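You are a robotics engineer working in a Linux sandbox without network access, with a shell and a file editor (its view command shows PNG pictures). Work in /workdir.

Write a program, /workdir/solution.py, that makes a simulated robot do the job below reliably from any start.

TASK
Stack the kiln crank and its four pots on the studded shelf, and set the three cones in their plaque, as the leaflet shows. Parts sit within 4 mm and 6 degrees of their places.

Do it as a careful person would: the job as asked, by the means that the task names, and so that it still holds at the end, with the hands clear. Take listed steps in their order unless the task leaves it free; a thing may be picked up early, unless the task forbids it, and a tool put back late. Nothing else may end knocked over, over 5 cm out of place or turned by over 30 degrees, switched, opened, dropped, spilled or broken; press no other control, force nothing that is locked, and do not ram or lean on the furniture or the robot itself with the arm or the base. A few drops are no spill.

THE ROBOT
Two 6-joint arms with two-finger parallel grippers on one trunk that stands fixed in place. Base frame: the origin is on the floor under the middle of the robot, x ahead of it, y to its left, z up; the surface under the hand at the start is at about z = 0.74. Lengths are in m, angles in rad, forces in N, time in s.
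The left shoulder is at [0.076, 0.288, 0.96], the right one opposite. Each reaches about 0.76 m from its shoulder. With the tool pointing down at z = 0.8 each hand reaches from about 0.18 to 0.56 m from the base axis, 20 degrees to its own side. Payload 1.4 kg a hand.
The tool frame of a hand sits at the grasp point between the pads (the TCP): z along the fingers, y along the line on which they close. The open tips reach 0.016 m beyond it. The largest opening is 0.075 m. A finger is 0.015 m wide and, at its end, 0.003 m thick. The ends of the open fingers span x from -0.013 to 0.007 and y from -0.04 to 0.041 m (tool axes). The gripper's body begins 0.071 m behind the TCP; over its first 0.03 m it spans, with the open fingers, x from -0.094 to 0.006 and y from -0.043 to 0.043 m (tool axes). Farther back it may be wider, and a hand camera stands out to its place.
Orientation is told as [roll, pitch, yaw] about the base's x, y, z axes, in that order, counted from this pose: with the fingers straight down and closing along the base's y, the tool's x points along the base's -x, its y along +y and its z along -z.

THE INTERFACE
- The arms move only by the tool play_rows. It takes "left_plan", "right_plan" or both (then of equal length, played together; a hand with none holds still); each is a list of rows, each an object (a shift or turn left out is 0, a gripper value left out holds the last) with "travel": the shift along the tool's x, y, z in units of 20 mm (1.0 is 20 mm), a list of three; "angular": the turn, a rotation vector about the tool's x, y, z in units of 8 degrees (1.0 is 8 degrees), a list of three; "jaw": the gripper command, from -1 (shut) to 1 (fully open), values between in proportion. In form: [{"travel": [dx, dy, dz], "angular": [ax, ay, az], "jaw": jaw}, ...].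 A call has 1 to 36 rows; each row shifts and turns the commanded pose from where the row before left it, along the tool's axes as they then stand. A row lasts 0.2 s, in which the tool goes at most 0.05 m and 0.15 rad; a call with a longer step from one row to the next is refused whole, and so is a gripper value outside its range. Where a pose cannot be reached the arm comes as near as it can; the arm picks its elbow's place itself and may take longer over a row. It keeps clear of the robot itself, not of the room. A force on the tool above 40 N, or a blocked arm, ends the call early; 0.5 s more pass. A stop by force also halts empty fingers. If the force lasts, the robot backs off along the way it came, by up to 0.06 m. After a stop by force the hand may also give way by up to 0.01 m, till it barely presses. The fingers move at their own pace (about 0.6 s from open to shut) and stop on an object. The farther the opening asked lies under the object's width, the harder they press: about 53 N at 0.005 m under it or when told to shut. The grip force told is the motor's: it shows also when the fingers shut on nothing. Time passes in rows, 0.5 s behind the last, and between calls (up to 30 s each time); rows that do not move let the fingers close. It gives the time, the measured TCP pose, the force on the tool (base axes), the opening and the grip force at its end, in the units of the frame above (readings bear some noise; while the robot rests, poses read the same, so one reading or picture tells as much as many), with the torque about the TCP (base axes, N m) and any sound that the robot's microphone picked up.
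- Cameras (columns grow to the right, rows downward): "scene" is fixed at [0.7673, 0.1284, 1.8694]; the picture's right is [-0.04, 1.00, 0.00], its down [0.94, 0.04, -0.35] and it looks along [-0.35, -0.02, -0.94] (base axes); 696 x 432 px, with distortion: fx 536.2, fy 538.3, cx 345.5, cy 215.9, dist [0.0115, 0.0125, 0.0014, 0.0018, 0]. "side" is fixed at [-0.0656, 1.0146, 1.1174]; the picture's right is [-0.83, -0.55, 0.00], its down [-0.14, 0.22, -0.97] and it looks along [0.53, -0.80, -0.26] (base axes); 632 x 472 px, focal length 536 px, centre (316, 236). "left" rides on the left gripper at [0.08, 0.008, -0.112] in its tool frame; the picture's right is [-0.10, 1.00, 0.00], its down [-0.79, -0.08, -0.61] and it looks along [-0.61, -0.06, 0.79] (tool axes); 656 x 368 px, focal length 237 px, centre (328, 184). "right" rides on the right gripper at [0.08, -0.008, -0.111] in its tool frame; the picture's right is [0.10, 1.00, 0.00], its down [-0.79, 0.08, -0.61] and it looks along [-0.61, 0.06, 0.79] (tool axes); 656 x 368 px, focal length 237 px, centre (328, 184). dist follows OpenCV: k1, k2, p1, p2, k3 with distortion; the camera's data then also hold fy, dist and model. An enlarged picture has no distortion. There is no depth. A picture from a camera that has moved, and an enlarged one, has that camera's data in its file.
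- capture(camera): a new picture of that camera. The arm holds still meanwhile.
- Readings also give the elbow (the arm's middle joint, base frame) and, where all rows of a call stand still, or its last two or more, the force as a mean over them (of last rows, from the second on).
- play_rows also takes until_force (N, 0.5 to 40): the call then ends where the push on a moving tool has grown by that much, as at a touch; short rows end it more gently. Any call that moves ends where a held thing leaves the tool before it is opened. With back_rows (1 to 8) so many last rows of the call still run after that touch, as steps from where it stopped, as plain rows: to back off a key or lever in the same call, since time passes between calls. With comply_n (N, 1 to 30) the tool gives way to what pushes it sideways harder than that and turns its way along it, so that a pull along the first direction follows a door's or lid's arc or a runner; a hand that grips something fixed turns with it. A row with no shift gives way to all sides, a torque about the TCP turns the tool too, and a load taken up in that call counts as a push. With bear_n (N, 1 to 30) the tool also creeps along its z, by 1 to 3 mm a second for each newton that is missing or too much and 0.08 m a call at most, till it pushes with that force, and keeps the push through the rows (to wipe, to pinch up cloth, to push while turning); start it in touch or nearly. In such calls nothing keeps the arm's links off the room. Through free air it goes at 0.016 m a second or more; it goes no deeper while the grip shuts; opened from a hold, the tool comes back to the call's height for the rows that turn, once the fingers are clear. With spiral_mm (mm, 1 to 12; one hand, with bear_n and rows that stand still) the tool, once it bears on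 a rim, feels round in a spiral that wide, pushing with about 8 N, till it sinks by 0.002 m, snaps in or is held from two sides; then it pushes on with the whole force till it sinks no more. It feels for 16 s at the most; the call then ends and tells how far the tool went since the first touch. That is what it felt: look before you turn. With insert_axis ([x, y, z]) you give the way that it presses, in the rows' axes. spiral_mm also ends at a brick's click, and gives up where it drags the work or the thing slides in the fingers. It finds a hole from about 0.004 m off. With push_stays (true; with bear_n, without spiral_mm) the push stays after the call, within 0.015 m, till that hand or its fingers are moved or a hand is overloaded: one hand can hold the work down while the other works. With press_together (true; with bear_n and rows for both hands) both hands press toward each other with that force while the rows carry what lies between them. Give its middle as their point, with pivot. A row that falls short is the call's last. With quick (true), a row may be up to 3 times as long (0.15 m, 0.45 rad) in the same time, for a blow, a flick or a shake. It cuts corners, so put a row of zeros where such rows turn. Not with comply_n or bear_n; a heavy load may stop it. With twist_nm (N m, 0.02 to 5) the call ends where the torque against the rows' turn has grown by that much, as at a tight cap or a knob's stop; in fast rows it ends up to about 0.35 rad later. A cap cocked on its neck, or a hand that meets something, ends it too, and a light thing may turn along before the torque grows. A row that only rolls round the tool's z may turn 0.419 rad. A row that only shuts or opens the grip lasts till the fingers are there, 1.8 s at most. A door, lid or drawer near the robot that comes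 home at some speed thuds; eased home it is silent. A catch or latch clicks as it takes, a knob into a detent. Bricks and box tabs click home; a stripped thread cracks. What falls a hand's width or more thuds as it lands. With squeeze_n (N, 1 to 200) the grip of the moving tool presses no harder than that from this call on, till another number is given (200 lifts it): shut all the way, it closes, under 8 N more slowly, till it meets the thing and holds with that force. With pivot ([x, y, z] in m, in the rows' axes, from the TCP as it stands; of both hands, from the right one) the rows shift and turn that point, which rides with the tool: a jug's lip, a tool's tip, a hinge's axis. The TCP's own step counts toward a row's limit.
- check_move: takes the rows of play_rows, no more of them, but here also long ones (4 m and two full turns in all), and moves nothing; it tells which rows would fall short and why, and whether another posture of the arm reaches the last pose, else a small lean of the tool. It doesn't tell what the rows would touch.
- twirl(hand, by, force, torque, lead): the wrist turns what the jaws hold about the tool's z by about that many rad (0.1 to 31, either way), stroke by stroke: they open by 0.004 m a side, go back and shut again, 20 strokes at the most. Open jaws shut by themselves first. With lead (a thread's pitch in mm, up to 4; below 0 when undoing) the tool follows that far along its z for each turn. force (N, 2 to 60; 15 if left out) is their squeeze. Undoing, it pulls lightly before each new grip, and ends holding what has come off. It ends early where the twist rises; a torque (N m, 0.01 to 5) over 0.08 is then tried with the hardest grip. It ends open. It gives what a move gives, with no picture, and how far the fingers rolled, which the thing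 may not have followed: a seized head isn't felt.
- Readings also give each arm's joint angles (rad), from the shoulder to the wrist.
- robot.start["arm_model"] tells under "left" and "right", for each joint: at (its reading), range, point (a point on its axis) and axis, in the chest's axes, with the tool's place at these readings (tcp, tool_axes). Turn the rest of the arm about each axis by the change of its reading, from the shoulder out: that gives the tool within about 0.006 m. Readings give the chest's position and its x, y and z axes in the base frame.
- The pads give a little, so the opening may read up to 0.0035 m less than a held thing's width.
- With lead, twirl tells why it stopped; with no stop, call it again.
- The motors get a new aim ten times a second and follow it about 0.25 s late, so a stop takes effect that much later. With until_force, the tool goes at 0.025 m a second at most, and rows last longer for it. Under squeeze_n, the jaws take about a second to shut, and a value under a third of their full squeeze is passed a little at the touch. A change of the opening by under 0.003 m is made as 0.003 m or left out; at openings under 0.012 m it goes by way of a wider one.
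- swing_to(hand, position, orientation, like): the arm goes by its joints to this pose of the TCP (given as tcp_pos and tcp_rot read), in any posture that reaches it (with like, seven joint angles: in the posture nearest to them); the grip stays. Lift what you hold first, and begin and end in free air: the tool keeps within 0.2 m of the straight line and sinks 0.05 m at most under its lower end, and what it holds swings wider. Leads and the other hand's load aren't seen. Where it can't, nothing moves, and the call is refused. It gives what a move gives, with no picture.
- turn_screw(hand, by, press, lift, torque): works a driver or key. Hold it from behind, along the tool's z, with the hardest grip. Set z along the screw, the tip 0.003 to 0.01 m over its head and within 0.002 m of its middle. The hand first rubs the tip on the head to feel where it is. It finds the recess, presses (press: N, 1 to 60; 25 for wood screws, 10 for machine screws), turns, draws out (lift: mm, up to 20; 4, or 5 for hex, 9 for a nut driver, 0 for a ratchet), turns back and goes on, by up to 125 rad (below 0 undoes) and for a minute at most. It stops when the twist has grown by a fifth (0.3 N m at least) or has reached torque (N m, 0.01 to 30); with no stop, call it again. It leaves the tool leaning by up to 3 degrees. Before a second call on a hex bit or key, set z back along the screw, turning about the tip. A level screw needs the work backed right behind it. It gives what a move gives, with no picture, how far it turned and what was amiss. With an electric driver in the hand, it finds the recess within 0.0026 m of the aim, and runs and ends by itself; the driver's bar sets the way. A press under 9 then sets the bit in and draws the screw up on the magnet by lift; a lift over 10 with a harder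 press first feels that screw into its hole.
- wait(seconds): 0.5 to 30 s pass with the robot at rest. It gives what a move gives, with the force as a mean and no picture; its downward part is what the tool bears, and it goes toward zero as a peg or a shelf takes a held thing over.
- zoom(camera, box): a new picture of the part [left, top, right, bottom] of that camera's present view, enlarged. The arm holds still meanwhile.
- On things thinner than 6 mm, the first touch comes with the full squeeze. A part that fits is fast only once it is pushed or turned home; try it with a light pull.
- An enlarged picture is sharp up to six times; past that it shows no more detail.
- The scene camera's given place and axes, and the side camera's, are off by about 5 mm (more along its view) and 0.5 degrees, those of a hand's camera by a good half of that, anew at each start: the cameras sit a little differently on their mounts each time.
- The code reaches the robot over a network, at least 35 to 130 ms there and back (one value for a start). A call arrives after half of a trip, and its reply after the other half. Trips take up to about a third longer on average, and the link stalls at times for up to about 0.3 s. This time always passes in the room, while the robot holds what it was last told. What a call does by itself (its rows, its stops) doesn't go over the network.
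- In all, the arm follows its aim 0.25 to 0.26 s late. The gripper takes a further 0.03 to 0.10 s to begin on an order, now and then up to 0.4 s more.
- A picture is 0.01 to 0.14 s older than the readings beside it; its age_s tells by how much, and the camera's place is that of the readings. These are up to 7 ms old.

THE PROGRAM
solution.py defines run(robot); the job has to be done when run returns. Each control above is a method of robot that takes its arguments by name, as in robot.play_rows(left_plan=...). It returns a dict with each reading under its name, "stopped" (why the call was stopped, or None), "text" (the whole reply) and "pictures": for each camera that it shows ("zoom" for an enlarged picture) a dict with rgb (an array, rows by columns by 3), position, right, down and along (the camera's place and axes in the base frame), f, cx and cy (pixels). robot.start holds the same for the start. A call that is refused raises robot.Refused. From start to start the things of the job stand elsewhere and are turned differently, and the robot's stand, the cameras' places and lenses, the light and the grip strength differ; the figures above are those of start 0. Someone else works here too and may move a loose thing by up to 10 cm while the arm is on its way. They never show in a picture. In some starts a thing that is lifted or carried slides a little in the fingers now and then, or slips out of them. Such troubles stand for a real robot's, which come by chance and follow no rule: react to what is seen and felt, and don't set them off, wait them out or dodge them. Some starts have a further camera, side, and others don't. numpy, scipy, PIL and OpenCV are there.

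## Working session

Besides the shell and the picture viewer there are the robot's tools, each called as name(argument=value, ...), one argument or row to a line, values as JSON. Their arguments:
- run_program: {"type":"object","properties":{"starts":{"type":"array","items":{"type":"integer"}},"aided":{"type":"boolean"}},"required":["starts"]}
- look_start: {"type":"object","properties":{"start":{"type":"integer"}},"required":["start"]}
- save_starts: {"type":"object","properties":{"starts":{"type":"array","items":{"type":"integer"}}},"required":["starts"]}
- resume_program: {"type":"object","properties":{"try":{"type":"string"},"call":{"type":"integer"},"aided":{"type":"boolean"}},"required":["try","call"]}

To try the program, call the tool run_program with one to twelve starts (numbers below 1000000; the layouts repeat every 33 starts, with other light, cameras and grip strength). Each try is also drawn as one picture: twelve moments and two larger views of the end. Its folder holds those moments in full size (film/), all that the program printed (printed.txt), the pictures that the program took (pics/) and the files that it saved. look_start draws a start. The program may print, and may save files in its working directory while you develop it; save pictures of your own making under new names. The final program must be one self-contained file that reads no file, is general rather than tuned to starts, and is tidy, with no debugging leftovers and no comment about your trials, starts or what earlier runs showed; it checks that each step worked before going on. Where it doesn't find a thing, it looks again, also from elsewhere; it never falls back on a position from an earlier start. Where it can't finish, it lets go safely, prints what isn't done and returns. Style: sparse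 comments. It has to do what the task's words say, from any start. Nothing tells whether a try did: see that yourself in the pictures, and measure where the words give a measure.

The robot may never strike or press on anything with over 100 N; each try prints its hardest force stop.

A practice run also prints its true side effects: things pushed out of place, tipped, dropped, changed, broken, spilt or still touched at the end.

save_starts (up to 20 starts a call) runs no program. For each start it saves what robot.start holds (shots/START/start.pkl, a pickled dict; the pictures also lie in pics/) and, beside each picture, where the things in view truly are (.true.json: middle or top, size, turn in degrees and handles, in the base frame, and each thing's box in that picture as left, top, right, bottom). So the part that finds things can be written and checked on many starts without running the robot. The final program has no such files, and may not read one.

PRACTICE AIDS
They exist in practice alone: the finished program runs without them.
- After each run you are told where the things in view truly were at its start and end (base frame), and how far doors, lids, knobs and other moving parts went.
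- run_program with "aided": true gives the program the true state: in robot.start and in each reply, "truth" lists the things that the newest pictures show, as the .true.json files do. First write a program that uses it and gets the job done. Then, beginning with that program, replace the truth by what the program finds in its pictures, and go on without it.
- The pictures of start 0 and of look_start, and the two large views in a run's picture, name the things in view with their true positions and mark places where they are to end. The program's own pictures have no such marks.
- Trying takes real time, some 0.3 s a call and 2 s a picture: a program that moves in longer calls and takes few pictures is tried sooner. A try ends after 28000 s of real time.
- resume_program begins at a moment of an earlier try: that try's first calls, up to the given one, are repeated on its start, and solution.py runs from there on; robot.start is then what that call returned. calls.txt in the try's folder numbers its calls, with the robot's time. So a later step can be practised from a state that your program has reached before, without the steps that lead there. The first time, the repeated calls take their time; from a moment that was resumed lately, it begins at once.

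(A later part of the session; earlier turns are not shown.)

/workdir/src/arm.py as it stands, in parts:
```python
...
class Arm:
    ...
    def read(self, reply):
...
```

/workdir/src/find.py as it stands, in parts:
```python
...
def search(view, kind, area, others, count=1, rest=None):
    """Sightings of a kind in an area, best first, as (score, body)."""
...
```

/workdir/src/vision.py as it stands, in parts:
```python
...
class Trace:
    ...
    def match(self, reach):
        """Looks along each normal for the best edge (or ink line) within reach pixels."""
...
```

```bash
cd /workdir && cat src/arm.py; sed -n 1,200p dev.py
```

```text
from vision import *

OPEN, EMPTY = 0.075, 0.003
BLOCKS = {
    'zero': ([0] * 6, [0.025, 0.02, 0.02, 0.03, 0.03, 0.04]),
    'base': ([0] * 5, [0.015, 0.015, 0.008, 0.015, 0.015]),
    'mount': ([0] * 6, [0.003] * 3 + [0.005] * 3),
    'sag': ([0.0007, 0.0006, 0.0045, 0.01], [0.0006, 0.0006, 0.003, 0.005]),
    'lash': ([0.0018, 0.0006, 0.0004, 0.0004, 0.0004, 0.0005], [0.0008] + [0.0003] * 5),
    'rest': ([0] * 6, [0.0006] * 3 + [0.0012] * 3),
}
ENDS = np.cumsum([0] + [len(m) for m, _ in BLOCKS.values()])
PART = {name: slice(a, b) for name, a, b in zip(BLOCKS, ENDS, ENDS[1:])}
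MEANS, SIZES = (np.concatenate(column).astype(float) for column in zip(*BLOCKS.values()))
JITTER = np.array([0.0003] * 3 + [0.0007] * 3)
STICTION = np.array([0.0013, 0.0058, 0.0025, 0.002, 0.0017, 0.0015])  # how far each joint trails its aim
STIFFNESS = np.array([80.0, 80, 90, 10, 10, 10])
MASSES = {'setter': 0.17, 'blue': 0.083, 'pink': 0.065, 'green': 0.065, 'yellow': 0.055, 'plaque': 0.06, 'tall': 0.06,
          'short': 0.033}


class Trouble(Exception):
    """A step did not work."""


def weight_torques(points, axes, p, R):
    masses = [(1.4, (points[1] + points[2]) / 2), (1.0, (points[2] + points[3]) / 2), (0.45, points[3]),
              (0.4, points[4] + 0.02 * R[:, 2]), (0.7, p + R @ [-0.044, 0, -0.09])]
    out = []
    for j in range(1, 5):
        moment = sum(m * (c - points[j]) for m, c in masses[j - 1:])
        out.append(9.81 * (moment[0] * axes[j][1] - moment[1] * axes[j][0]))
    return np.array(out)


def finger_balls():
    """Balls over one finger: x, distance from its pad, z and radius."""
    rows = []
    for z, far, r in ((0.0148, -0.007, 0.0015), (0.01, -0.013, 0.002), (0.004, -0.017, 0.0025), (-0.004, -0.023, 0.003),
                      (-0.012, -0.03, 0.004), (-0.022, -0.039, 0.006), (-0.034, -0.052, 0.009), (-0.047, -0.072, 0.012),
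                      (-0.061, -0.097, 0.0145)):
        first, last = 0.007 - r + 0.1 * r, far + r
        rows += [(x, r, z, r) for x in np.linspace(first, last, 2 + int((first - last) / (0.004 + 1.2 * r)))]
    return np.array(rows)


PADS = finger_balls()
PALM = np.array([(x, y, -0.08, 0.016) for x in np.linspace(-0.084, -0.004, 5) for y in (-0.029, 0, 0.029)]
                + [(-0.08, 0, -0.103, 0.024), (-0.044, 0, -0.11, 0.034), (-0.044, 0, -0.135, 0.034)])
STICK = np.array([(x, 0.1 * x, -0.121, 0.011) for x in (0.01, 0.028, 0.046, 0.062)] + [(0.086, 0.008, -0.119, 0.018)])
HAND_BALLS = 2 * len(PADS) + len(PALM) + len(STICK)


def own_gap(hand, balls):
    """The gap between the hand and its own arm's foot and upper arm, for sets of balls."""
    foot = np.broadcast_to(np.r_[arm_root(hand) - 0.05 * UP, 0.055], (len(balls), 1, 4))
    mine = np.concatenate([foot, balls[:, HAND_BALLS + 11:HAND_BALLS + 16]], 1)[:, None]
    outer = balls[:, [0, len(PADS), HAND_BALLS - 1, HAND_BALLS - 3], None]
    return (np.linalg.norm(outer[..., :3] - mine[..., :3], axis=-1) - outer[..., 3] - mine[..., 3]).min((1, 2))


class Arm:
    """Moves one arm, and learns from its camera where the hand truly is (a Kalman filter over the arm's faults)."""

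    def __init__(self, robot, hand):
        self.robot, self.hand = robot, hand
        self.x, self.P = MEANS.copy(), np.diag(SIZES ** 2)
        self.slack = self.droop = np.zeros(6)
        self.q = read_joints(hand, robot.start)
        self.read(robot.start)
        self.aim, self.seen_at = self.q.copy(), self.q.copy()
        picture = robot.start['pictures'][hand]
        eye, (p, R) = eye_of(picture), fk(hand, self.q)
        self.lens = lens_of(picture)
        self.camera = (R.T @ (eye.p - p), R.T @ eye.R)
        self.held = self.load = self.gripped = self.stopped = None
        self.bearing = False

    def read(self, reply):
        q = read_joints(self.hand, reply)
        p, R = fk(self.hand, q)
        miss = np.r_[reply[self.hand + '_tcp_pos'] - p, log(read_rot(reply[self.hand + '_tcp_rot']) @ R.T)]
        w = np.array([8.0] * 3 + [1.0] * 3)
        J = jacobian(self.hand, q) * w[:, None]
        q = q + np.linalg.solve(J.T @ J + 0.3 * np.eye(6), J.T @ (miss * w))
        self.take_up(q)
        self.refresh()
        self.width, self.squeeze = reply[self.hand + '_width'], reply[self.hand + '_finger_force']
        self.force = np.array(reply.get(self.hand + '_mean force', reply[self.hand + '_force']))

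    def take_up(self, q):
        self.slack = np.clip(self.slack - (q - self.q) / (MEANS[PART['lash']] + 0.0005), -1, 1)
        self.q = q

    def bend(self, q, x):
        d = x[PART['zero']] + x[PART['lash']] * self.slack
        d[1:5] += x[PART['sag']] * weight_torques(*chain(self.hand, q))
        return d

    def frame(self, x):
        """The turn and shift from the arm's own frame to the room's."""
        base, root = x[PART['base']], arm_root(self.hand)
        turn = exp([base[3], base[4], 0.0])
        return turn, root + base[:3] - turn @ root

    def refresh(self):
        self.bent, self.stand = self.bend(self.q, self.x), self.frame(self.x)

    def pose(self, q):
        """The tool's pose at other readings, with the arm bent as it is now."""
        (p, R), (turn, shift) = fk(self.hand, q + self.bent), self.stand
        return turn @ p + shift, turn @ R

    def balls(self, q, width, loaded=False):
        """For many readings, the tool's places and balls over the hand and the arm."""
        (_, shoulder, elbow, wrist, centre, _), axes, p, R = chain(self.hand, q + self.bent)
        hand = np.tile(np.vstack([PADS, PADS, PALM, STICK * [1, SIDE[self.hand], 1, 1]]), (len(q), 1, 1))
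        hand[:, :2 * len(PADS), 1] += np.reshape(width, (-1, 1)) / 2
        hand[:, :len(PADS), 1] *= -1
        links = [centre + k * axes[4] for k in (0, 0.045, 0.078)] + [(centre + wrist) / 2]
        links += [*np.linspace(wrist, elbow, 7), *np.linspace(elbow, shoulder, 6)[1:]]
        pts = [hand[..., :3] @ R.swapaxes(1, 2) + p[:, None], np.stack(links, 1)]
        radii = [hand[0, :, 3], np.r_[0.038, 0.038, 0.038, np.full(len(links) - 3, 0.045)]]
        if loaded and self.held is not None:
            cover = self.held.shape.cover
            pts.append((cover[:, :3] @ self.load[1].T + self.load[0]) @ R.swapaxes(1, 2) + p[:, None])
            radii.append(cover[:, 3])
        turn, shift = self.stand
        pts = np.concatenate(pts, 1) @ turn.T + shift
        return p @ turn.T + shift, np.dstack([pts, np.tile(np.concatenate(radii), (len(q), 1))])

    def detours(self, q, ways=1):
        """Postures over one, and behind it or in more ways round it."""
        p, R = self.pose(q)
        back = unit((arm_root(self.hand) - p) * [1, 1, 0])
        moves = [up * UP for up in (0.03, 0.07, 0.12, 0.19)]
        moves += [up * UP + r * rz(k * 2 * math.pi / ways) @ back for k in range(ways)
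                  for up, r in ((0.02, 0.06), (0.07, 0.07), (0.14, 0.08), (0.04, 0.14))]
        return [d for d in self.rough_joints(p + moves, R) if within(d, 0.03)]

    def drawn_in(self, az, r, z, tilt):
        return self.rough_joints(arm_root(self.hand) * [1, 1, 0] + rz(az) @ [r, 0, z], tool_rot(az, tilt))

    def havens(self):
        """Postures near the arm's foot, to pass through."""
        found = (self.drawn_in(az, *rest) for az in np.arange(-1.6, 1.7, 0.4)
                 for rest in ((0.3, 0.9, 0.2), (0.42, 0.9, 0.4), (0.24, 1.0, 0.2), (0.38, 1.04, 0.6), (0.3, 1.18, 0.8)))
        return [q for q in found if within(q, 0.03)]

    def tool(self, x=None):
        x = self.x if x is None else x
        p, R = fk(self.hand, self.q + self.bend(self.q, x))
        (turn, shift), rest = self.frame(x), x[PART['rest']]
        return turn @ p + shift + rest[:3], exp(rest[3:]) @ turn @ R

    def lens_pose(self, x=None):
        """The camera's pose in the tool's frame."""
        mount = (self.x if x is None else x)[PART['mount']]
        return self.camera[0] + mount[:3], exp(mount[3:]) @ self.camera[1]

    def eye(self, x=None):
        (p, R), (at, axes) = self.tool(x), self.lens_pose(x)
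        return Eye(p + R @ at, R @ axes)

    def rough_joints(self, p, R):
        turn, shift = self.stand
        return ik(self.hand, (p - shift) @ turn, turn.T @ R) - self.bent

    def joints(self, p, R):
        """The readings at which the tool truly has this pose."""
        rest = self.x[PART['rest']]
        q = self.rough_joints(p - rest[:3], exp(-rest[3:]) @ R)
        if not within(q, -0.01):
            raise Trouble('a pose is out of reach')
        return q + self.bent - self.bend(q, self.x)

    def expect(self):
        """The camera pose that the model expects, a square root of its covariance, and its slopes."""
        keep, rest = math.exp(-np.abs(self.q - self.seen_at).max() / 0.4), PART['rest']
        self.seen_at = self.q.copy()
        self.x[rest] *= keep
        self.P[rest] *= keep
        self.P[:, rest] *= keep
        self.P[rest, rest] += np.diag((1 - keep ** 2) * SIZES[rest] ** 2)
        eye, J = self.eye(), []
        for step in np.eye(len(self.x)) * 1e-5:
            other = self.eye(self.x + step)
            J.append(np.r_[other.p - eye.p, log(other.R @ eye.R.T)] / 1e-5)
        J = np.array(J).T
        return eye, np.linalg.cholesky(J @ self.P @ J.T + np.diag(JITTER ** 2)), J

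    def learn(self, J, root, twist, covariance):
        S = root @ root.T
        gain = self.P @ J.T @ np.linalg.inv(S)
        self.x = self.x + gain @ twist
        self.P = self.P - gain @ (S - covariance) @ gain.T
        self.refresh()

    def hold(self, body, anew=True):
        """Notes where a body lies in the hand; anew, also as the place where it was gripped."""
        p, R = self.tool()
        self.held, self.load = body, (R.T @ (body.p - p), R.T @ body.R)
        self.gripped = self.load if anew else self.gripped

    def centre(self, point, across):
        """The pads square the held body: one of its points comes between them, one of its axes across them."""
        at, axes = self.load
        middle = (at + axes @ point) * [1, 0, 1]
        axes = exp(np.cross(axes @ across, [0, 1, 0])) @ axes
        self.load = self.gripped = (middle - axes @ point, axes)

    def carry(self):
        if self.held is not None:
            p, R = self.tool()
            self.held.p, self.held.R = p + R @ self.load[0], R @ self.load[1]

    def tool_for(self, p, R):
        """The tool's pose that puts the held body there."""
        axes = R @ self.load[1].T
        return p - axes @ self.load[0], axes

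    def burden(self, q):
        """How far the joints give under the weight that the hand bears."""
        if self.held is None or not self.bearing:
            return 0.0
        points, axes, p, R = chain(self.hand, q)
        middle = p + R @ (self.load[0] + self.load[1] @ self.held.shape.solids[0].middle)
        return MASSES.get(self.held.kind, 0) * (np.cross(middle - points, 9.81 * UP) * axes).sum(1) / STIFFNESS

    def play(self, aims, **options):
        """Sends joint aims as rows; without any, one row that stands still."""
        poses, rows = [fk(self.hand, q) for q in [self.aim] + aims], []
        for (p0, A), (p1, B) in zip(poses, poses[1:]):
            turn = log(A.T @ B)
            n = math.ceil(max(np.linalg.norm(p1 - p0) / 0.048, np.linalg.norm(turn) / 0.145, 0.5))
            rows += [{'travel': ((p1 - p0) @ A @ exp(k * turn / n) / n / 0.02).tolist(),
                      'angular': (np.degrees(turn / n) / 8).tolist()} for k in range(n)]
        rows = rows or [{'jaw': options.pop('jaw')}]
        for first in range(0, len(rows), 36):
            try:
                reply = self.robot.play_rows(**{self.hand + '_plan': rows[first:first + 36]}, **options)
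            except self.robot.Refused as refusal:
                raise Trouble(f'a move of the {self.hand} arm was refused: {refusal}')
            self.stopped = reply['stopped'] or next((key for key in reply if 'out of reach' in key), None)
            if self.stopped:
                break
        for q in () if self.stopped else aims[:-1]:
            self.take_up(q - aims[-1] + read_joints(self.hand, reply))
        self.read(reply)
        self.aim = self.q.copy() if self.stopped else aims[-1] if aims else self.aim
        self.carry()

    def follow(self, path, pace=1.0, eased=True, gain=0.7, **options):
        """Moves the joints through waypoints, aiming ahead by their friction, load and droop."""
        aims, q = [], self.q
        for goal in path:
            lead = self.droop + self.burden(goal) + STICTION * np.clip((goal - q) / 0.002, -1, 1)
            (p0, A), (p1, B) = fk(self.hand, q), fk(self.hand, goal)
            size = max(np.abs(goal - q).max() / 0.1, np.linalg.norm(p1 - p0) / 0.035, np.linalg.norm(log(A.T @ B)) / 0.11)
            t = np.linspace(0, 1, math.ceil(size / pace * (1 + 0.5 * eased) + 0.001) + 1 + 2 * eased)[bool(aims):]
            aims += [np.clip(q + (goal - q) * s + lead, LOW, HIGH) for s in (t * t * (3 - 2 * t) if eased else t)]
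            q = goal
        self.play(aims, **options)
        if self.stopped:
            raise Trouble(f'the {self.hand} arm was stopped: {self.stopped}')
        self.droop = np.clip(self.droop + gain * (q - self.q), -0.06, 0.06)
        if self.held is not None and self.width < EMPTY:
            raise Trouble(f'the {self.held.kind} has slipped out')

    def grip(self, width, squeeze=200):
        self.play([], jaw=float(np.clip(2 * width / OPEN - 1, -1, 1)), squeeze_n=squeeze)

    def pause(self, seconds):
        self.read(self.robot.wait(seconds=seconds))
        self.carry()

    def release(self, width):
        self.held = None
        self.grip(width)

    def shift(self, p, R, pace=0.4, gain=0.45, **options):
        """A straight move to a true pose."""
        p0, A = self.tool()
        n = max(1, math.ceil(max(np.linalg.norm(p - p0) / 0.012, np.linalg.norm(log(R @ A.T)) / 0.04)))
        path = [self.joints(p0 + (p - p0) * k / n, exp(log(R @ A.T) * k / n) @ A) for k in range(1, n + 1)]
        self.follow(path, pace, False, gain, **options)

    def settle(self, p, R, slack=0.001, upright=0.0015, point=(0, 0, 0), tries=6):
        """Nudges the arm till a point of the tool stands where that pose puts it, or is held up; returns the miss."""
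        before = -math.inf
        for left in range(tries, -1, -1):
            at, axes = self.tool()
            miss = p + R @ point - at - axes @ point
            there = math.hypot(*miss[:2]) < slack and abs(miss[2]) < upright and np.linalg.norm(log(R @ axes.T)) < 0.012
            if there or left == 0 or 0.8 * before > miss[2] < -0.0025 > before:
                return miss
            before = miss[2]
            self.shift(p, R)
# dev harness: logs calls (for replay) and traces the job's steps
import sys,pickle,time,traceback,os,glob; sys.path.insert(0,'/workdir/src'); sys.path.insert(0,'/workdir')
import job as J, sight as S, arm as A, find as F_, vision as V
from job import *
from truth import bodies_of
np.set_printoptions(precision=1,suppress=True,linewidth=200)
LIMIT=[1150,14]; TROUBLES=[0]; ARMS=[]; KEEP=None; OUT=None; ROBOT=None; VIZ=None; T0=time.time()
def say(*a): print('[%d]'%ROBOT.n,*a,file=OUT,flush=True)
class Tap:
    def __init__(s,robot):
        s.r=robot; s.start=robot.start; s.Refused=robot.Refused; s.n=0; s.f=open('log.pkl','wb'); s.dump('start',{},robot.start); s.truth=robot.start.get('truth'); s.last=robot.start
    def dump(s,n,kw,r):
        r=dict(r); r['pictures']={c:{**p,'rgb':cv2.imencode('.png',np.ascontiguousarray(p['rgb']),[cv2.IMWRITE_PNG_COMPRESSION,1])[1]} for c,p in r.get('pictures',{}).items()}
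        pickle.dump((n,kw,r),s.f); s.f.flush()
    def __getattr__(s,n):
        def call(**kw):
            s.n+=1
            if s.n>LIMIT[0] or TROUBLES[0]>LIMIT[1]: say('ABORT'); raise End()
            r=getattr(s.r,n)(**kw); s.dump(n,kw,r); s.note(n,r); return r
        return call
    def note(s,n,r):
        s.truth=r.get('truth') or s.truth
        if 'time' in r:
            s.last=r
            odd=[k+':'+str(r[k]) for k in r if k not in s.start and k not in('truth',) and 'allow a turn' not in k and 'mean force' not in k and 'so far' not in k]
            if odd or r['stopped']: say('REPLY',r['stopped'],odd)
def read_log(path,want=None):
    with open(path,'rb') as f:
        for i in range(10**6):
            try: n,kw,r=pickle.load(f)
            except EOFError: return
            for p in r['pictures'].values() if want is None or i in want or i==0 else (): p['rgb']=cv2.imdecode(p['rgb'],cv2.IMREAD_UNCHANGED)
            yield n,kw,r
class End(BaseException): pass
class Replay(Tap):
    Refused=RuntimeError
    def __init__(s,path,stop=10**9,first=0): s.it=read_log(path,range(max(first-60,0),10**6)); s.start=next(s.it)[2]; s.n=0; s.truth=s.start.get('truth'); s.stop=stop
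    def __getattr__(s,n):
        def call(**kw):
            kind=lambda n,kw:n if n!='play_rows' else 'grip' if 'squeeze_n' in kw else 'move'
            x=s.__dict__.pop('ahead',None) or next(s.it,None); want=kind(n,kw)
            if n=='wait' and x and x[0]!='wait': s.ahead=x; return s.lastmove
            if x and kind(*x[:2])!='move' and want=='move' and s.__dict__.get('spare',0)<8: s.ahead=x; s.spare=s.__dict__.get('spare',0)+1; return s.lastmove
            s.spare=0; s.n+=1
            while x and kind(*x[:2])=='move' and want!='move':
                for a in ARMS: a.read(x[2]); a.carry()
                s.lastmove=x[2]; x=next(s.it,None); s.n+=1
            if x and x[0]=='play_rows': s.lastmove=x[2]
            if x is None or x[0]!=n or s.n>s.stop: say('END of replay',n,x and x[0]); raise End()
            s.note(n,x[2]); return x[2]
        return call
def wrap_method(cls,name,after=None,before=None):
    f=getattr(cls,name)
    def g(self,*a,**k):
        if before: before(self,*a,**k)
        t=time.time(); r=f(self,*a,**k)
        if after: after(self,r,time.time()-t,*a,**k)
        return r
    setattr(cls,name,g)
mm=lambda v:np.asarray(v)*1000
def on_look(s,fit,t,arm,focus=None,target=None):
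    if fit is None: return say('  look FAILED',arm.hand)
    m=''
    for b in (target,arm.held):
        if b is not None: m+=' %s %s %.2f/%d'%(b.kind,mm(fit.twist(b)),*fit.support([b]))
    say('  look',arm.hand[0],mm(fit.twist(fit.eye)),'%.2f/%d'%fit.support(),m,'SUSPECT '+str([(b.kind,'%.2f/%d'%fit.support([b])) for b in s.suspects]) if s.suspects else '','%.0fs'%t)
    if KEEP is not None: KEEP[ROBOT.n]=([(v,Eye(v.eye.p,v.eye.R)) for v in fit.views],[b.copy() for b in fit.blockers],arm.tool(),arm.held and fit.bodies.index(arm.held),arm.width)
    if VIZ and VIZ[0]<=ROBOT.n<=VIZ[1]:
        from viz import draw,tile
        tile([draw(v,fit.traces,1.5) for v in fit.views],'/workdir/tmp/v%d.png'%ROBOT.n,2)
def versus(room):
    T=bodies_of([t for t in ROBOT.truth or []]); P=[]
    for t in T:
        c=[b for b in room.all(t.kind) if np.linalg.norm((b.p-t.p)[:2])<0.03]
        if c: P.append((t,min(c,key=lambda b:np.linalg.norm((b.p-t.p)[:2]))))
    if len(P)<3: return ''
    a=np.array([t.p[:2] for t,b in P]); b=np.array([b.p[:2] for t,b in P]); a0=a-a.mean(0); b0=b-b.mean(0)
    th=math.atan2((b0[:,0]*a0[:,1]-b0[:,1]*a0[:,0]).sum(),(a0*b0).sum()); r=b0@rz(th)[:2,:2].T-a0
    return 'vs truth %d/%d shift %s turn %.1f rms %.1f max %.1f'%(len(P),len(T),mm(b.mean(0)-a.mean(0)),math.degrees(th),1000*np.sqrt((r**2).sum(1).mean()),1000*np.linalg.norm(r,axis=1).max())
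def on_pick(s,m):
    g=m.take.grasp; R=g.poses[1][1]
    say('PICK',m.body.kind,m.take.arm.hand,mm(m.body.p),'->',mm(m.goal.p),'tilt %d pt %s cost %.1f+%.1f'%(round(math.degrees(math.acos(-R[2,2]))),mm(g.point),m.take.cost,m.give.cost))
def install():
    wrap_method(Sight,'look',on_look)
    wrap_method(Sight,'survey',lambda s,r,t:say('survey %.0fs'%t,mm(s.room.corner),s.missing(),versus(s.room)))
    wrap_method(Sight,'lose',lambda s,r,t,b:say('LOST',b.kind,mm(b.p)))
    wrap_method(Sight,'admit',lambda s,r,t,b:hasattr(s,'surveyed') and say('FOUND',b.kind,mm(b.p),'lean %d'%math.degrees(b.lean)))
    wrap_method(Sight,'find_mount',lambda s,r,t,a:(setattr(s,'surveyed',1),say('mount',r,mm(a.x[PART['mount']]))))
    wrap_method(Job,'begin',lambda s,r,t:say('begun %.0fs'%t,s.sight.missing(),versus(s.room)))
    wrap_method(Job,'pick',None,on_pick); wrap_method(Job,'review',None,snap)
    wrap_method(Job,'place',lambda s,r,t,g,seat:say('PLACED',s.move.body.kind,mm(s.move.body.p-s.move.goal.p),'vs shelf',mm(s.room.one('shelf').local(s.move.body.p)),'yaw %.1f'%math.degrees(wrap(s.move.body.yaw-s.room.one('shelf').yaw,PERIODS.get(s.move.body.kind,1e-9))),'t=%.0f'%(time.time()-T0)))
    def attempt(s,tw,*a,f=Fit.attempt):
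        b=next(iter(tw)); p,R=b.p.copy(),b.R.copy(); s0=s.support(tw); flip=np.linalg.norm(tw[b][3:])>3; got=[]
        def again(r,g=s.again): g(r); got.append(s.support(tw)); return s
        if flip: s.again=again
        r=f(s,tw,*a); s.__dict__.pop('again',0)
        if flip: say('  FLIPPED' if r else '  noflip',b.kind,len(tw),'%.2f/%d->%.2f/%d'%(*s0,*got[0]))
        elif r: say('  LEAP',b.kind,mm(b.p-p),np.degrees(log(b.R@R.T)),'%.2f->%.2f/%d'%(s0[0],*s.support(tw)))
        return r
    Fit.attempt=attempt
    wrap_method(Arm,'settle',lambda s,r,t,*a,**k:say('  settle',mm(r),'in',ROBOT.n-s.n0),lambda s,*a,**k:setattr(s,'n0',ROBOT.n))
    wrap_method(Arm,'grip',lambda s,r,t,w,*a:w==0 and say('  grip',round(s.width*1000,1),s.squeeze))
    wrap_method(Arm,'release',lambda s,r,t,w:say('  jump',mm(s.tool()[0]-s.p0)),lambda s,w:(setattr(s,'p0',s.tool()[0]),say('  release at',mm(s.held.p),'force',s.force)))
    wrap_method(Job,'inspect',lambda s,r,t,b:say('INSPECTED',b.kind,'AMISS' if b in s.amiss else '',mm(s.room.one('shelf').local(b.p)),'in',ROBOT.n-s.n0),lambda s,b:setattr(s,'n0',ROBOT.n))
    wrap_method(Arm,'shift',lambda s,r,t,p,R,**k:say('    shift miss',mm(p-s.tool()[0]),mm(log(R@s.tool()[1].T)),'droop',mm(s.droop),'F',s.force))
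    f=Trouble.__init__
    Trouble.__init__=lambda s,*a:(say('TROUBLE',*a),TROUBLES.__setitem__(0,TROUBLES[0]+1),f(s,*a))[2]
class P(pickle.Pickler):
    def persistent_id(s,o):
        if isinstance(o,Tap): return 'robot'
        if isinstance(o,Shape):
            for k,v in SHAPES.items():
                if v is o: return k
class U(pickle.Unpickler):
    def persistent_load(s,k): return ROBOT if k=='robot' else SHAPES[k]
SNAPDIR='.'
def snap(job):
    ARMS[:]=job.arms
    os.makedirs(SNAPDIR+'/snap',exist_ok=True)
    with open(SNAPDIR+'/snap/%04d.pkl'%ROBOT.n,'wb') as f: P(f).dump(job)
def run_dir(run): return sorted(glob.glob('/workdir/runs/%s*'%run),key=len)[0]
def load_snap(run,n):
    """the last snapshot at or before call n"""
    fs=[f for f in sorted(glob.glob(run_dir(run)+'/snap/*.pkl')) if int(f[-8:-4])<=n]
    if not fs: return None,0
    job=U(open(fs[-1],'rb')).load()
    job.__dict__.setdefault('studs',None); job.sight.__dict__.setdefault('refound',set()); job.__dict__.setdefault('amiss',set()); job.__dict__.setdefault('shaken',set()); [a.__dict__.setdefault('bearing',False) for a in job.arms]; job.sight.__dict__.setdefault('arms',job.arms); job.__dict__.setdefault('unfound',{}); job.sight.__dict__.setdefault('lenses',{'scene':lens_of(job.sight.scene),**{a.hand:a.lens for a in job.arms}}); job.shunned=[s for s in job.shunned if isinstance(s,Stance) and hasattr(s,'body')]; job.sight.lost=[b for b in job.sight.lost if isinstance(b,Body)]
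    return job,int(fs[-1][-8:-4])
def resumed(job):
    def run(robot):
        def make(r): J.Job=Job; job.begin=lambda:job.__dict__.pop('begin'); return job
        J.Job=make
        J.run(robot)
    return run
def main(robot,body=None,resume=None):
    global OUT,ROBOT,T0
    OUT=open('out.txt','w'); ROBOT=Tap(robot); TROUBLES[0]=0; T0=time.time()
    if not getattr(J,'installed',0): install(); J.installed=1
    if resume:
        job,n=load_snap(*resume); assert n==resume[1],n; body=resumed(job); open('base.txt','w').write('%s %d'%resume)
    try: (body or J.run)(ROBOT)
    except End: print('dev abort')
    except Exception: say(traceback.format_exc()); print(traceback.format_exc()[-300:])
    say('took %.0fs'%(time.time()-T0))
def replay(run,first=0,last=10**9,viz=False,save=False):
    global OUT,VIZ,ROBOT,SNAPDIR
    OUT=sys.stdout; VIZ=(first,last) if viz else None; d=run_dir(run); SNAPDIR=d if save else '/tmp'
    ROBOT=Replay(d+'/log.pkl',last,first)
    if not getattr(J,'installed',0): install(); J.installed=1
    job,n=load_snap(run,first) if first or os.path.exists(d+'/base.txt') else (None,0)
    while ROBOT.n<n: ROBOT.n+=1; next(ROBOT.it)
    try: (resumed(job) if job else J.run)(ROBOT)
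    except (End,Trouble): pass
    return job
if __name__=='__main__':
    a=sys.argv[1:]; flags=[x for x in a if x[0]=='-']; a=[x for x in a if x[0]!='-']
    import dev; dev.replay(a[0],*map(int,a[1:]),viz='-v' in flags,save='-s' in flags)
```

```bash
cd /workdir && cat jams.py; python jams.py red,teal,purple 028 026 025 2>&1 | tail -40
```

```text
import re,sys,glob
kinds=sys.argv[1].split(',')
for d in [d for a in sys.argv[2:] for d in sorted(glob.glob('runs/%s*'%a))]:
    try: L=open(d+'/out.txt').read().split('\n')
    except: continue
    cur=None; tries=[]; seq=None; gripped=False
    def flush():
        if cur and cur[1] in kinds and len(tries)>1: print(d[5:],cur,*['\n     '+' | '.join(t) for t in tries])
    for l in L:
        m=re.match(r'\[(\d+)\] PICK (\w+).*-> \[(.*?)\]',l)
        if m: flush(); cur=(m[1],m[2],m[3].split()[-1]); tries=[]; seq=None; gripped=False; continue
        if ' grip ' in l: gripped=True
        if gripped and ' settle ' in l: seq=[l.split()[0]]; tries.append(seq); continue
        if seq is not None:
            if 'shift miss' in l: seq.append(' '.join(re.search(r'miss \[([^\]]*)\]',l)[1].split()))
            elif 'look' in l or 'release' in l: seq=None
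    flush()
028_start26 ('700', 'purple', '761.1') 
     [723] | -1.5 1. -3. | -3.7 1.7 -5. | -1.8 -0.6 -0.6 
     [731] | -2.8 0.9 -2.8 | -4.3 0.8 -4.6 | -1. -0.4 0.2 
     [739] | -0.3 0.1 -1.1 | -0.1 -0.3 -1.1 | -0.4 -0.5 -0.
028_start27 ('755', 'purple', '761.1') 
     [777] | -0.7 0.2 -1.9 | -0.5 0.4 -3.6 | -0.9 -0.5 -0.2 
     [784] | -1. 1.5 -3.3 | -1.5 1.4 -4.9 | 2. 1.9 -0.2 
     [791] | -1.2 0.3 -2.8 | -1.3 -0. -4.2 | -1.2 -0.5 -0. 
     [799] | -0.2 -0.4 -1.8 | 0.4 -0.3 0.2 | -0.1 -0.9 -0.4
```

```bash
cd /workdir && cat > conelag.py <<'E'
import re,sys,glob
rows=[]
for d in [d for a in sys.argv[1:] for d in sorted(glob.glob('runs/%s*'%a))]:
    try: L=open(d+'/out.txt').read().split('\n')
    except: continue
    cur=None; seq=None; gripped=False
    for l in L:
        m=re.match(r'\[(\d+)\] PICK (\w+).*-> \[(.*?)\]',l)
        if m: cur=(m[1],m[2]); seq=None; gripped=False; continue
        if not cur or cur[1] not in ('red','teal','purple'): continue
        if ' grip ' in l: gripped=True
        if gripped and ' settle ' in l: seq=[]; continue
        if seq is not None:
            if 'shift miss' in l: seq.append([float(x) for x in re.search(r'miss \[([^\]]*)\]',l)[1].split()])
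            elif 'look' in l or 'release' in l:
                rows.append((d[5:],cur,'OK ' if 'release' in l else 'JAM',seq)); seq=None
for r in sorted(rows,key=lambda r:r[3][0][2] if r[3] else 0): print(r[0],r[1],r[2],' | '.join('%.1f %.1f %.1f'%tuple(x) for x in r[3]))
E
python conelag.py 022 023 024 025 026 027 028
```

```text
024_start14 ('709', 'red') JAM -4.0 0.5 -4.9 | -1.5 0.4 -1.5
024_start14 ('922', 'teal') JAM -0.6 -1.7 -4.9 | 0.0 0.7 2.0
024_start14 ('709', 'red') JAM -3.9 1.2 -4.8 | 1.9 -0.4 0.1
024_start14 ('709', 'red') JAM -3.5 0.1 -4.8 | -1.2 0.1 -0.7
024_start14 ('922', 'teal') JAM -0.8 -1.0 -4.7 | 0.7 -0.3 0.6
024_start14 ('709', 'red') JAM -3.4 0.8 -4.6 | 0.1 2.8 0.4
024_start14 ('922', 'teal') JAM -0.8 -0.6 -4.5 | 1.9 -1.0 1.9
024_start14 ('709', 'red') JAM -4.0 0.7 -4.4 | 0.4 0.5 1.5
024_start14 ('709', 'red') JAM -2.6 0.6 -4.4 | -0.6 -2.4 -0.8
024_start14 ('922', 'teal') JAM -1.9 -0.8 -4.4 | 1.2 -2.4 1.4
024_start14 ('922', 'teal') JAM -1.3 -1.6 -4.4 | 0.8 -0.8 -0.2
024_start14 ('709', 'red') JAM -3.4 0.7 -4.3 | -0.7 -2.1 -0.1
024_start14 ('922', 'teal') JAM -1.2 -1.0 -4.3 | 1.4 0.6 2.3
024_start14 ('709', 'red') JAM -2.0 0.9 -4.2 | -0.9 1.4 -1.1
024_start14 ('709', 'red') JAM -2.2 0.3 -4.2 | -0.7 0.7 0.1
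024_start21 ('678', 'red') JAM -0.7 -0.9 -4.2 | 0.5 0.6 2.0
024_start14 ('709', 'red') JAM -3.1 0.3 -4.1 | -0.8 0.2 -1.5
024_start14 ('709', 'red') JAM -3.0 0.5 -4.1 | -1.5 -2.3 -0.6
024_start14 ('709', 'red') JAM -2.9 0.8 -4.1 | -1.1 -1.2 -1.6
024_start14 ('922', 'teal') JAM -1.0 -0.6 -4.1 | 0.2 0.7 3.0
024_start14 ('709', 'red') JAM -3.5 0.3 -4.0 | -0.3 1.4 -1.4
024_start14 ('922', 'teal') JAM -0.1 -0.6 -4.0 | 3.1 -0.4 3.9
024_start14 ('922', 'teal') JAM -0.4 -1.1 -4.0 | -1.3 0.2 0.6
024_start14 ('709', 'red') JAM -3.2 0.5 -3.9 | -0.4 0.9 -0.7
024_start14 ('922', 'teal') JAM -0.6 -1.2 -3.9 | -1.0 0.7 2.1
024_start14 ('922', 'teal') JAM -1.1 -0.8 -3.9 | -0.9 0.5 -0.4
024_start14 ('709', 'red') JAM -3.0 0.6 -3.7 | -2.0 1.3 -2.5
024_start14 ('922', 'teal') JAM -1.5 -0.6 -3.7 | 0.1 1.9 3.6
024_start15 ('642', 'teal') JAM -1.1 0.6 -3.7 | 0.3 -0.2 0.4
024_start14 ('922', 'teal') JAM 0.2 -1.3 -3.6 | 1.6 -0.3 1.0
024_start17 ('606', 'red') JAM -1.2 -0.7 -3.6 | -0.2 -0.3 1.3
024_start21 ('717', 'teal') JAM -1.3 1.4 -3.6 | -1.1 -0.0 -0.7
024_start12 ('748', 'purple') JAM -1.0 -2.1 -3.5 | 1.2 1.0 4.4
024_start20 ('655', 'teal') OK  -0.8 -0.6 -3.5 | -0.2 0.3 -1.7 | -0.4 0.4 -1.4 | 0.1 -0.1 -1.7
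024_start20 ('611', 'red') JAM -0.4 -0.1 -3.4 | -0.3 -0.3 -3.8 | -0.4 0.2 1.2
024_start12 ('748', 'purple') JAM -1.4 -2.2 -3.3 | -1.6 -3.1 -5.6 | -0.2 -0.6 0.2
028_start27 ('755', 'purple') JAM -1.0 1.5 -3.3 | -1.5 1.4 -4.9 | 2.0 1.9 -0.2
024_start12 ('748', 'purple') JAM -1.1 -2.2 -3.2 | -1.6 -1.8 -4.8 | -1.8 -2.3 -3.3
024_start15 ('642', 'teal') JAM 0.0 0.1 -3.2 | -0.2 0.1 -4.9 | 1.8 -0.0 1.0
024_start21 ('717', 'teal') OK  -0.9 -0.0 -3.2 | -0.5 -1.1 1.3 | -0.5 -0.9 -0.4
023_start13 ('685', 'teal') OK  -1.3 0.1 -3.1 | -1.6 0.3 -1.2 | -0.4 -0.2 -0.3
024_start17 ('691', 'purple') OK  -0.2 -0.1 -3.1 | -0.5 -0.2 -2.5 | 0.3 -0.8 0.0
028_start26 ('700', 'purple') JAM -1.5 1.0 -3.0 | -3.7 1.7 -5.0 | -1.8 -0.6 -0.6
024_start22 ('624', 'teal') OK  -1.3 0.7 -2.9 | -1.8 0.9 -3.1 | -0.5 -0.6 -0.8
024_start21 ('759', 'purple') OK  0.3 -0.9 -2.8 | 0.3 -0.3 -0.1 | 0.1 -0.4 -0.0
028_start26 ('700', 'purple') JAM -2.8 0.9 -2.8 | -4.3 0.8 -4.6 | -1.0 -0.4 0.2
028_start27 ('755', 'purple') JAM -1.2 0.3 -2.8 | -1.3 -0.0 -4.2 | -1.2 -0.5 -0.0
024_start21 ('678', 'red') OK  -0.1 -0.9 -2.6 | -0.1 -0.9 -1.5 | -0.7 -0.7 -2.1 | -0.2 -0.7 -1.5
028_start28 ('775', 'purple') OK  -0.4 -0.5 -2.6 | -0.4 -0.4 -1.9 | -0.5 0.1 -3.2 | 0.1 -0.2 -2.2 | -0.4 -0.4 -2.7
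024_start12 ('684', 'red') OK  0.3 0.5 -2.4 | 0.2 0.7 -1.6 | -0.2 0.5 -0.9
024_start20 ('611', 'red') OK  -0.1 -1.5 -2.4 | 0.0 -0.7 -2.6 | 0.2 -0.3 -4.0 | 0.5 -0.1 -2.3 | 0.5 0.0 -1.6
024_start12 ('748', 'purple') OK  -0.8 -0.6 -2.0 | -0.6 -0.1 -0.2 | -0.4 -0.1 -0.7
024_start17 ('644', 'teal') OK  -0.7 -0.0 -2.0 | -0.2 0.7 1.1 | -0.3 0.4 -0.2
023_start4 ('569', 'teal') OK  -1.1 0.3 -1.9 | -0.9 -0.3 -0.8 | -0.7 -0.2 -1.0 | -0.8 -0.1 -1.3
028_start27 ('755', 'purple') JAM -0.7 0.2 -1.9 | -0.5 0.4 -3.6 | -0.9 -0.5 -0.2
023_start13 ('721', 'purple') OK  -0.6 -0.3 -1.8 | -0.4 -0.4 -0.5 | -0.6 -0.5 -0.9
028_start27 ('755', 'purple') OK  -0.2 -0.4 -1.8 | 0.4 -0.3 0.2 | -0.1 -0.9 -0.4
024_start20 ('685', 'purple') OK  -0.2 0.1 -1.7 | -0.9 -0.1 -1.3 | -1.3 -0.3 -2.2 | -0.8 0.0 -1.0
024_start11 ('712', 'purple') OK  -0.3 -0.3 -1.6 | -0.1 -0.4 1.0 | -0.4 -0.7 -0.9
024_start17 ('606', 'red') OK  -0.3 -0.6 -1.4 | -0.4 -0.5 -0.4 | -0.3 -0.2 0.3
024_start22 ('595', 'red') OK  -0.9 0.1 -1.4 | -0.8 -0.5 -0.8 | 0.2 -1.0 0.3
023_start4 ('602', 'purple') OK  -0.3 -0.1 -1.2 | -0.1 0.2 0.1 | -0.5 0.1 -1.0 | -0.3 0.2 -0.6
028_start26 ('700', 'purple') OK  -0.3 0.1 -1.1 | -0.1 -0.3 -1.1 | -0.4 -0.5 -0.0
024_start14 ('709', 'red') OK  -0.5 -0.1 -1.0 | -0.4 0.0 -1.5
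024_start22 ('658', 'purple') OK  -0.0 0.6 -1.0 | 0.6 1.4 -0.6 | -0.1 0.6 -1.1 | 0.1 0.4 -1.3
028_start27 ('724', 'teal') OK  -0.7 -0.0 -1.0 | -1.0 0.3 -0.4 | -0.3 -0.3 -0.4
028_start27 ('695', 'red') OK  0.1 -0.1 -0.8 | -0.1 -0.2 -0.6 | 0.1 -0.4 -0.1
028_start28 ('740', 'teal') OK  -0.1 0.1 -0.7 | -0.2 0.2 0.5 | 0.1 0.0 -0.3
024_start14 ('870', 'red') OK  0.2 0.3 -0.6 | -0.1 0.2 -1.5 | 0.2 0.2 -2.0 | -1.2 -0.2 -1.4
023_start13 ('654', 'red') OK  0.1 0.6 -0.5 | 0.3 0.6 0.7 | 0.3 0.6 -0.1
024_start18 ('636', 'red') OK  -0.6 -1.1 -0.5 | 0.2 -0.3 0.4 | -0.3 0.7 -0.0
024_start18 ('667', 'teal') OK  -0.3 0.2 -0.5 | -0.8 -0.1 -0.8 | -1.5 0.0 -0.8
024_start11 ('680', 'teal') OK  -0.5 -0.4 -0.4 | 0.2 -0.4 0.4 | -0.1 -0.4 0.2
024_start15 ('611', 'red') OK  -0.1 0.0 -0.4 | 0.2 -0.6 1.0 | -0.1 -0.4 -0.8
024_start15 ('692', 'purple') OK  0.5 -0.1 -0.4 | 0.2 -0.0 -0.7 | -0.2 -0.3 -0.6
028_start26 ('814', 'purple') OK  1.5 0.2 -0.4 | 0.7 -0.6 -0.3 | 1.3 -0.7 -0.2
024_start18 ('698', 'purple') OK  -0.1 -0.1 -0.1 | 0.1 -0.3 0.4 | -1.1 0.1 0.4
028_start26 ('635', 'red') OK  -0.3 0.1 -0.1 | 0.2 -0.4 -0.1 | -0.4 -0.7 -0.4
028_start26 ('925', 'teal') OK  -0.1 -0.9 -0.1 | -0.6 -0.7 0.4 | 0.3 -0.6 0.1
024_start11 ('646', 'red') OK  1.4 0.6 0.0 | 0.8 0.6 -0.0 | 0.4 0.3 -0.4
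024_start12 ('717', 'teal') OK  0.9 -0.4 -0.0 | 0.9 -0.4 0.4 | 1.5 -0.8 -0.6
024_start15 ('642', 'teal') OK  0.2 -0.4 -0.0 | -0.1 -0.1 -0.2 | -0.2 -0.0 -0.7
028_start26 ('670', 'teal') OK  -0.5 0.6 0.1 | -0.1 0.3 -0.1 | 0.2 -0.6 -0.8
028_start26 ('781', 'teal') OK  0.9 -0.7 0.1 | 0.8 -0.6 -0.5 | 0.7 -0.3 -0.4
028_start26 ('956', 'purple') OK  -0.6 0.1 0.4 | -0.4 -0.6 -0.4 | -0.8 -1.0 -1.8 | -0.8 -0.9 -1.7
028_start26 ('890', 'red') OK  1.3 -0.7 0.8 | 0.7 -0.4 0.2 | 1.0 -0.2 -0.4
028_start28 ('709', 'red') OK  -0.1 0.2 0.8 | -0.4 -0.1 -1.3 | -0.4 -0.1 -0.1
028_start26 ('751', 'red') OK  1.3 -0.8 1.2 | 0.5 -0.1 1.7 | 0.5 -0.0 1.2
023_start4 ('537', 'red') OK  0.8 -0.1 1.5 | 0.1 0.3 -0.5 | -0.0 0.2 0.0
```

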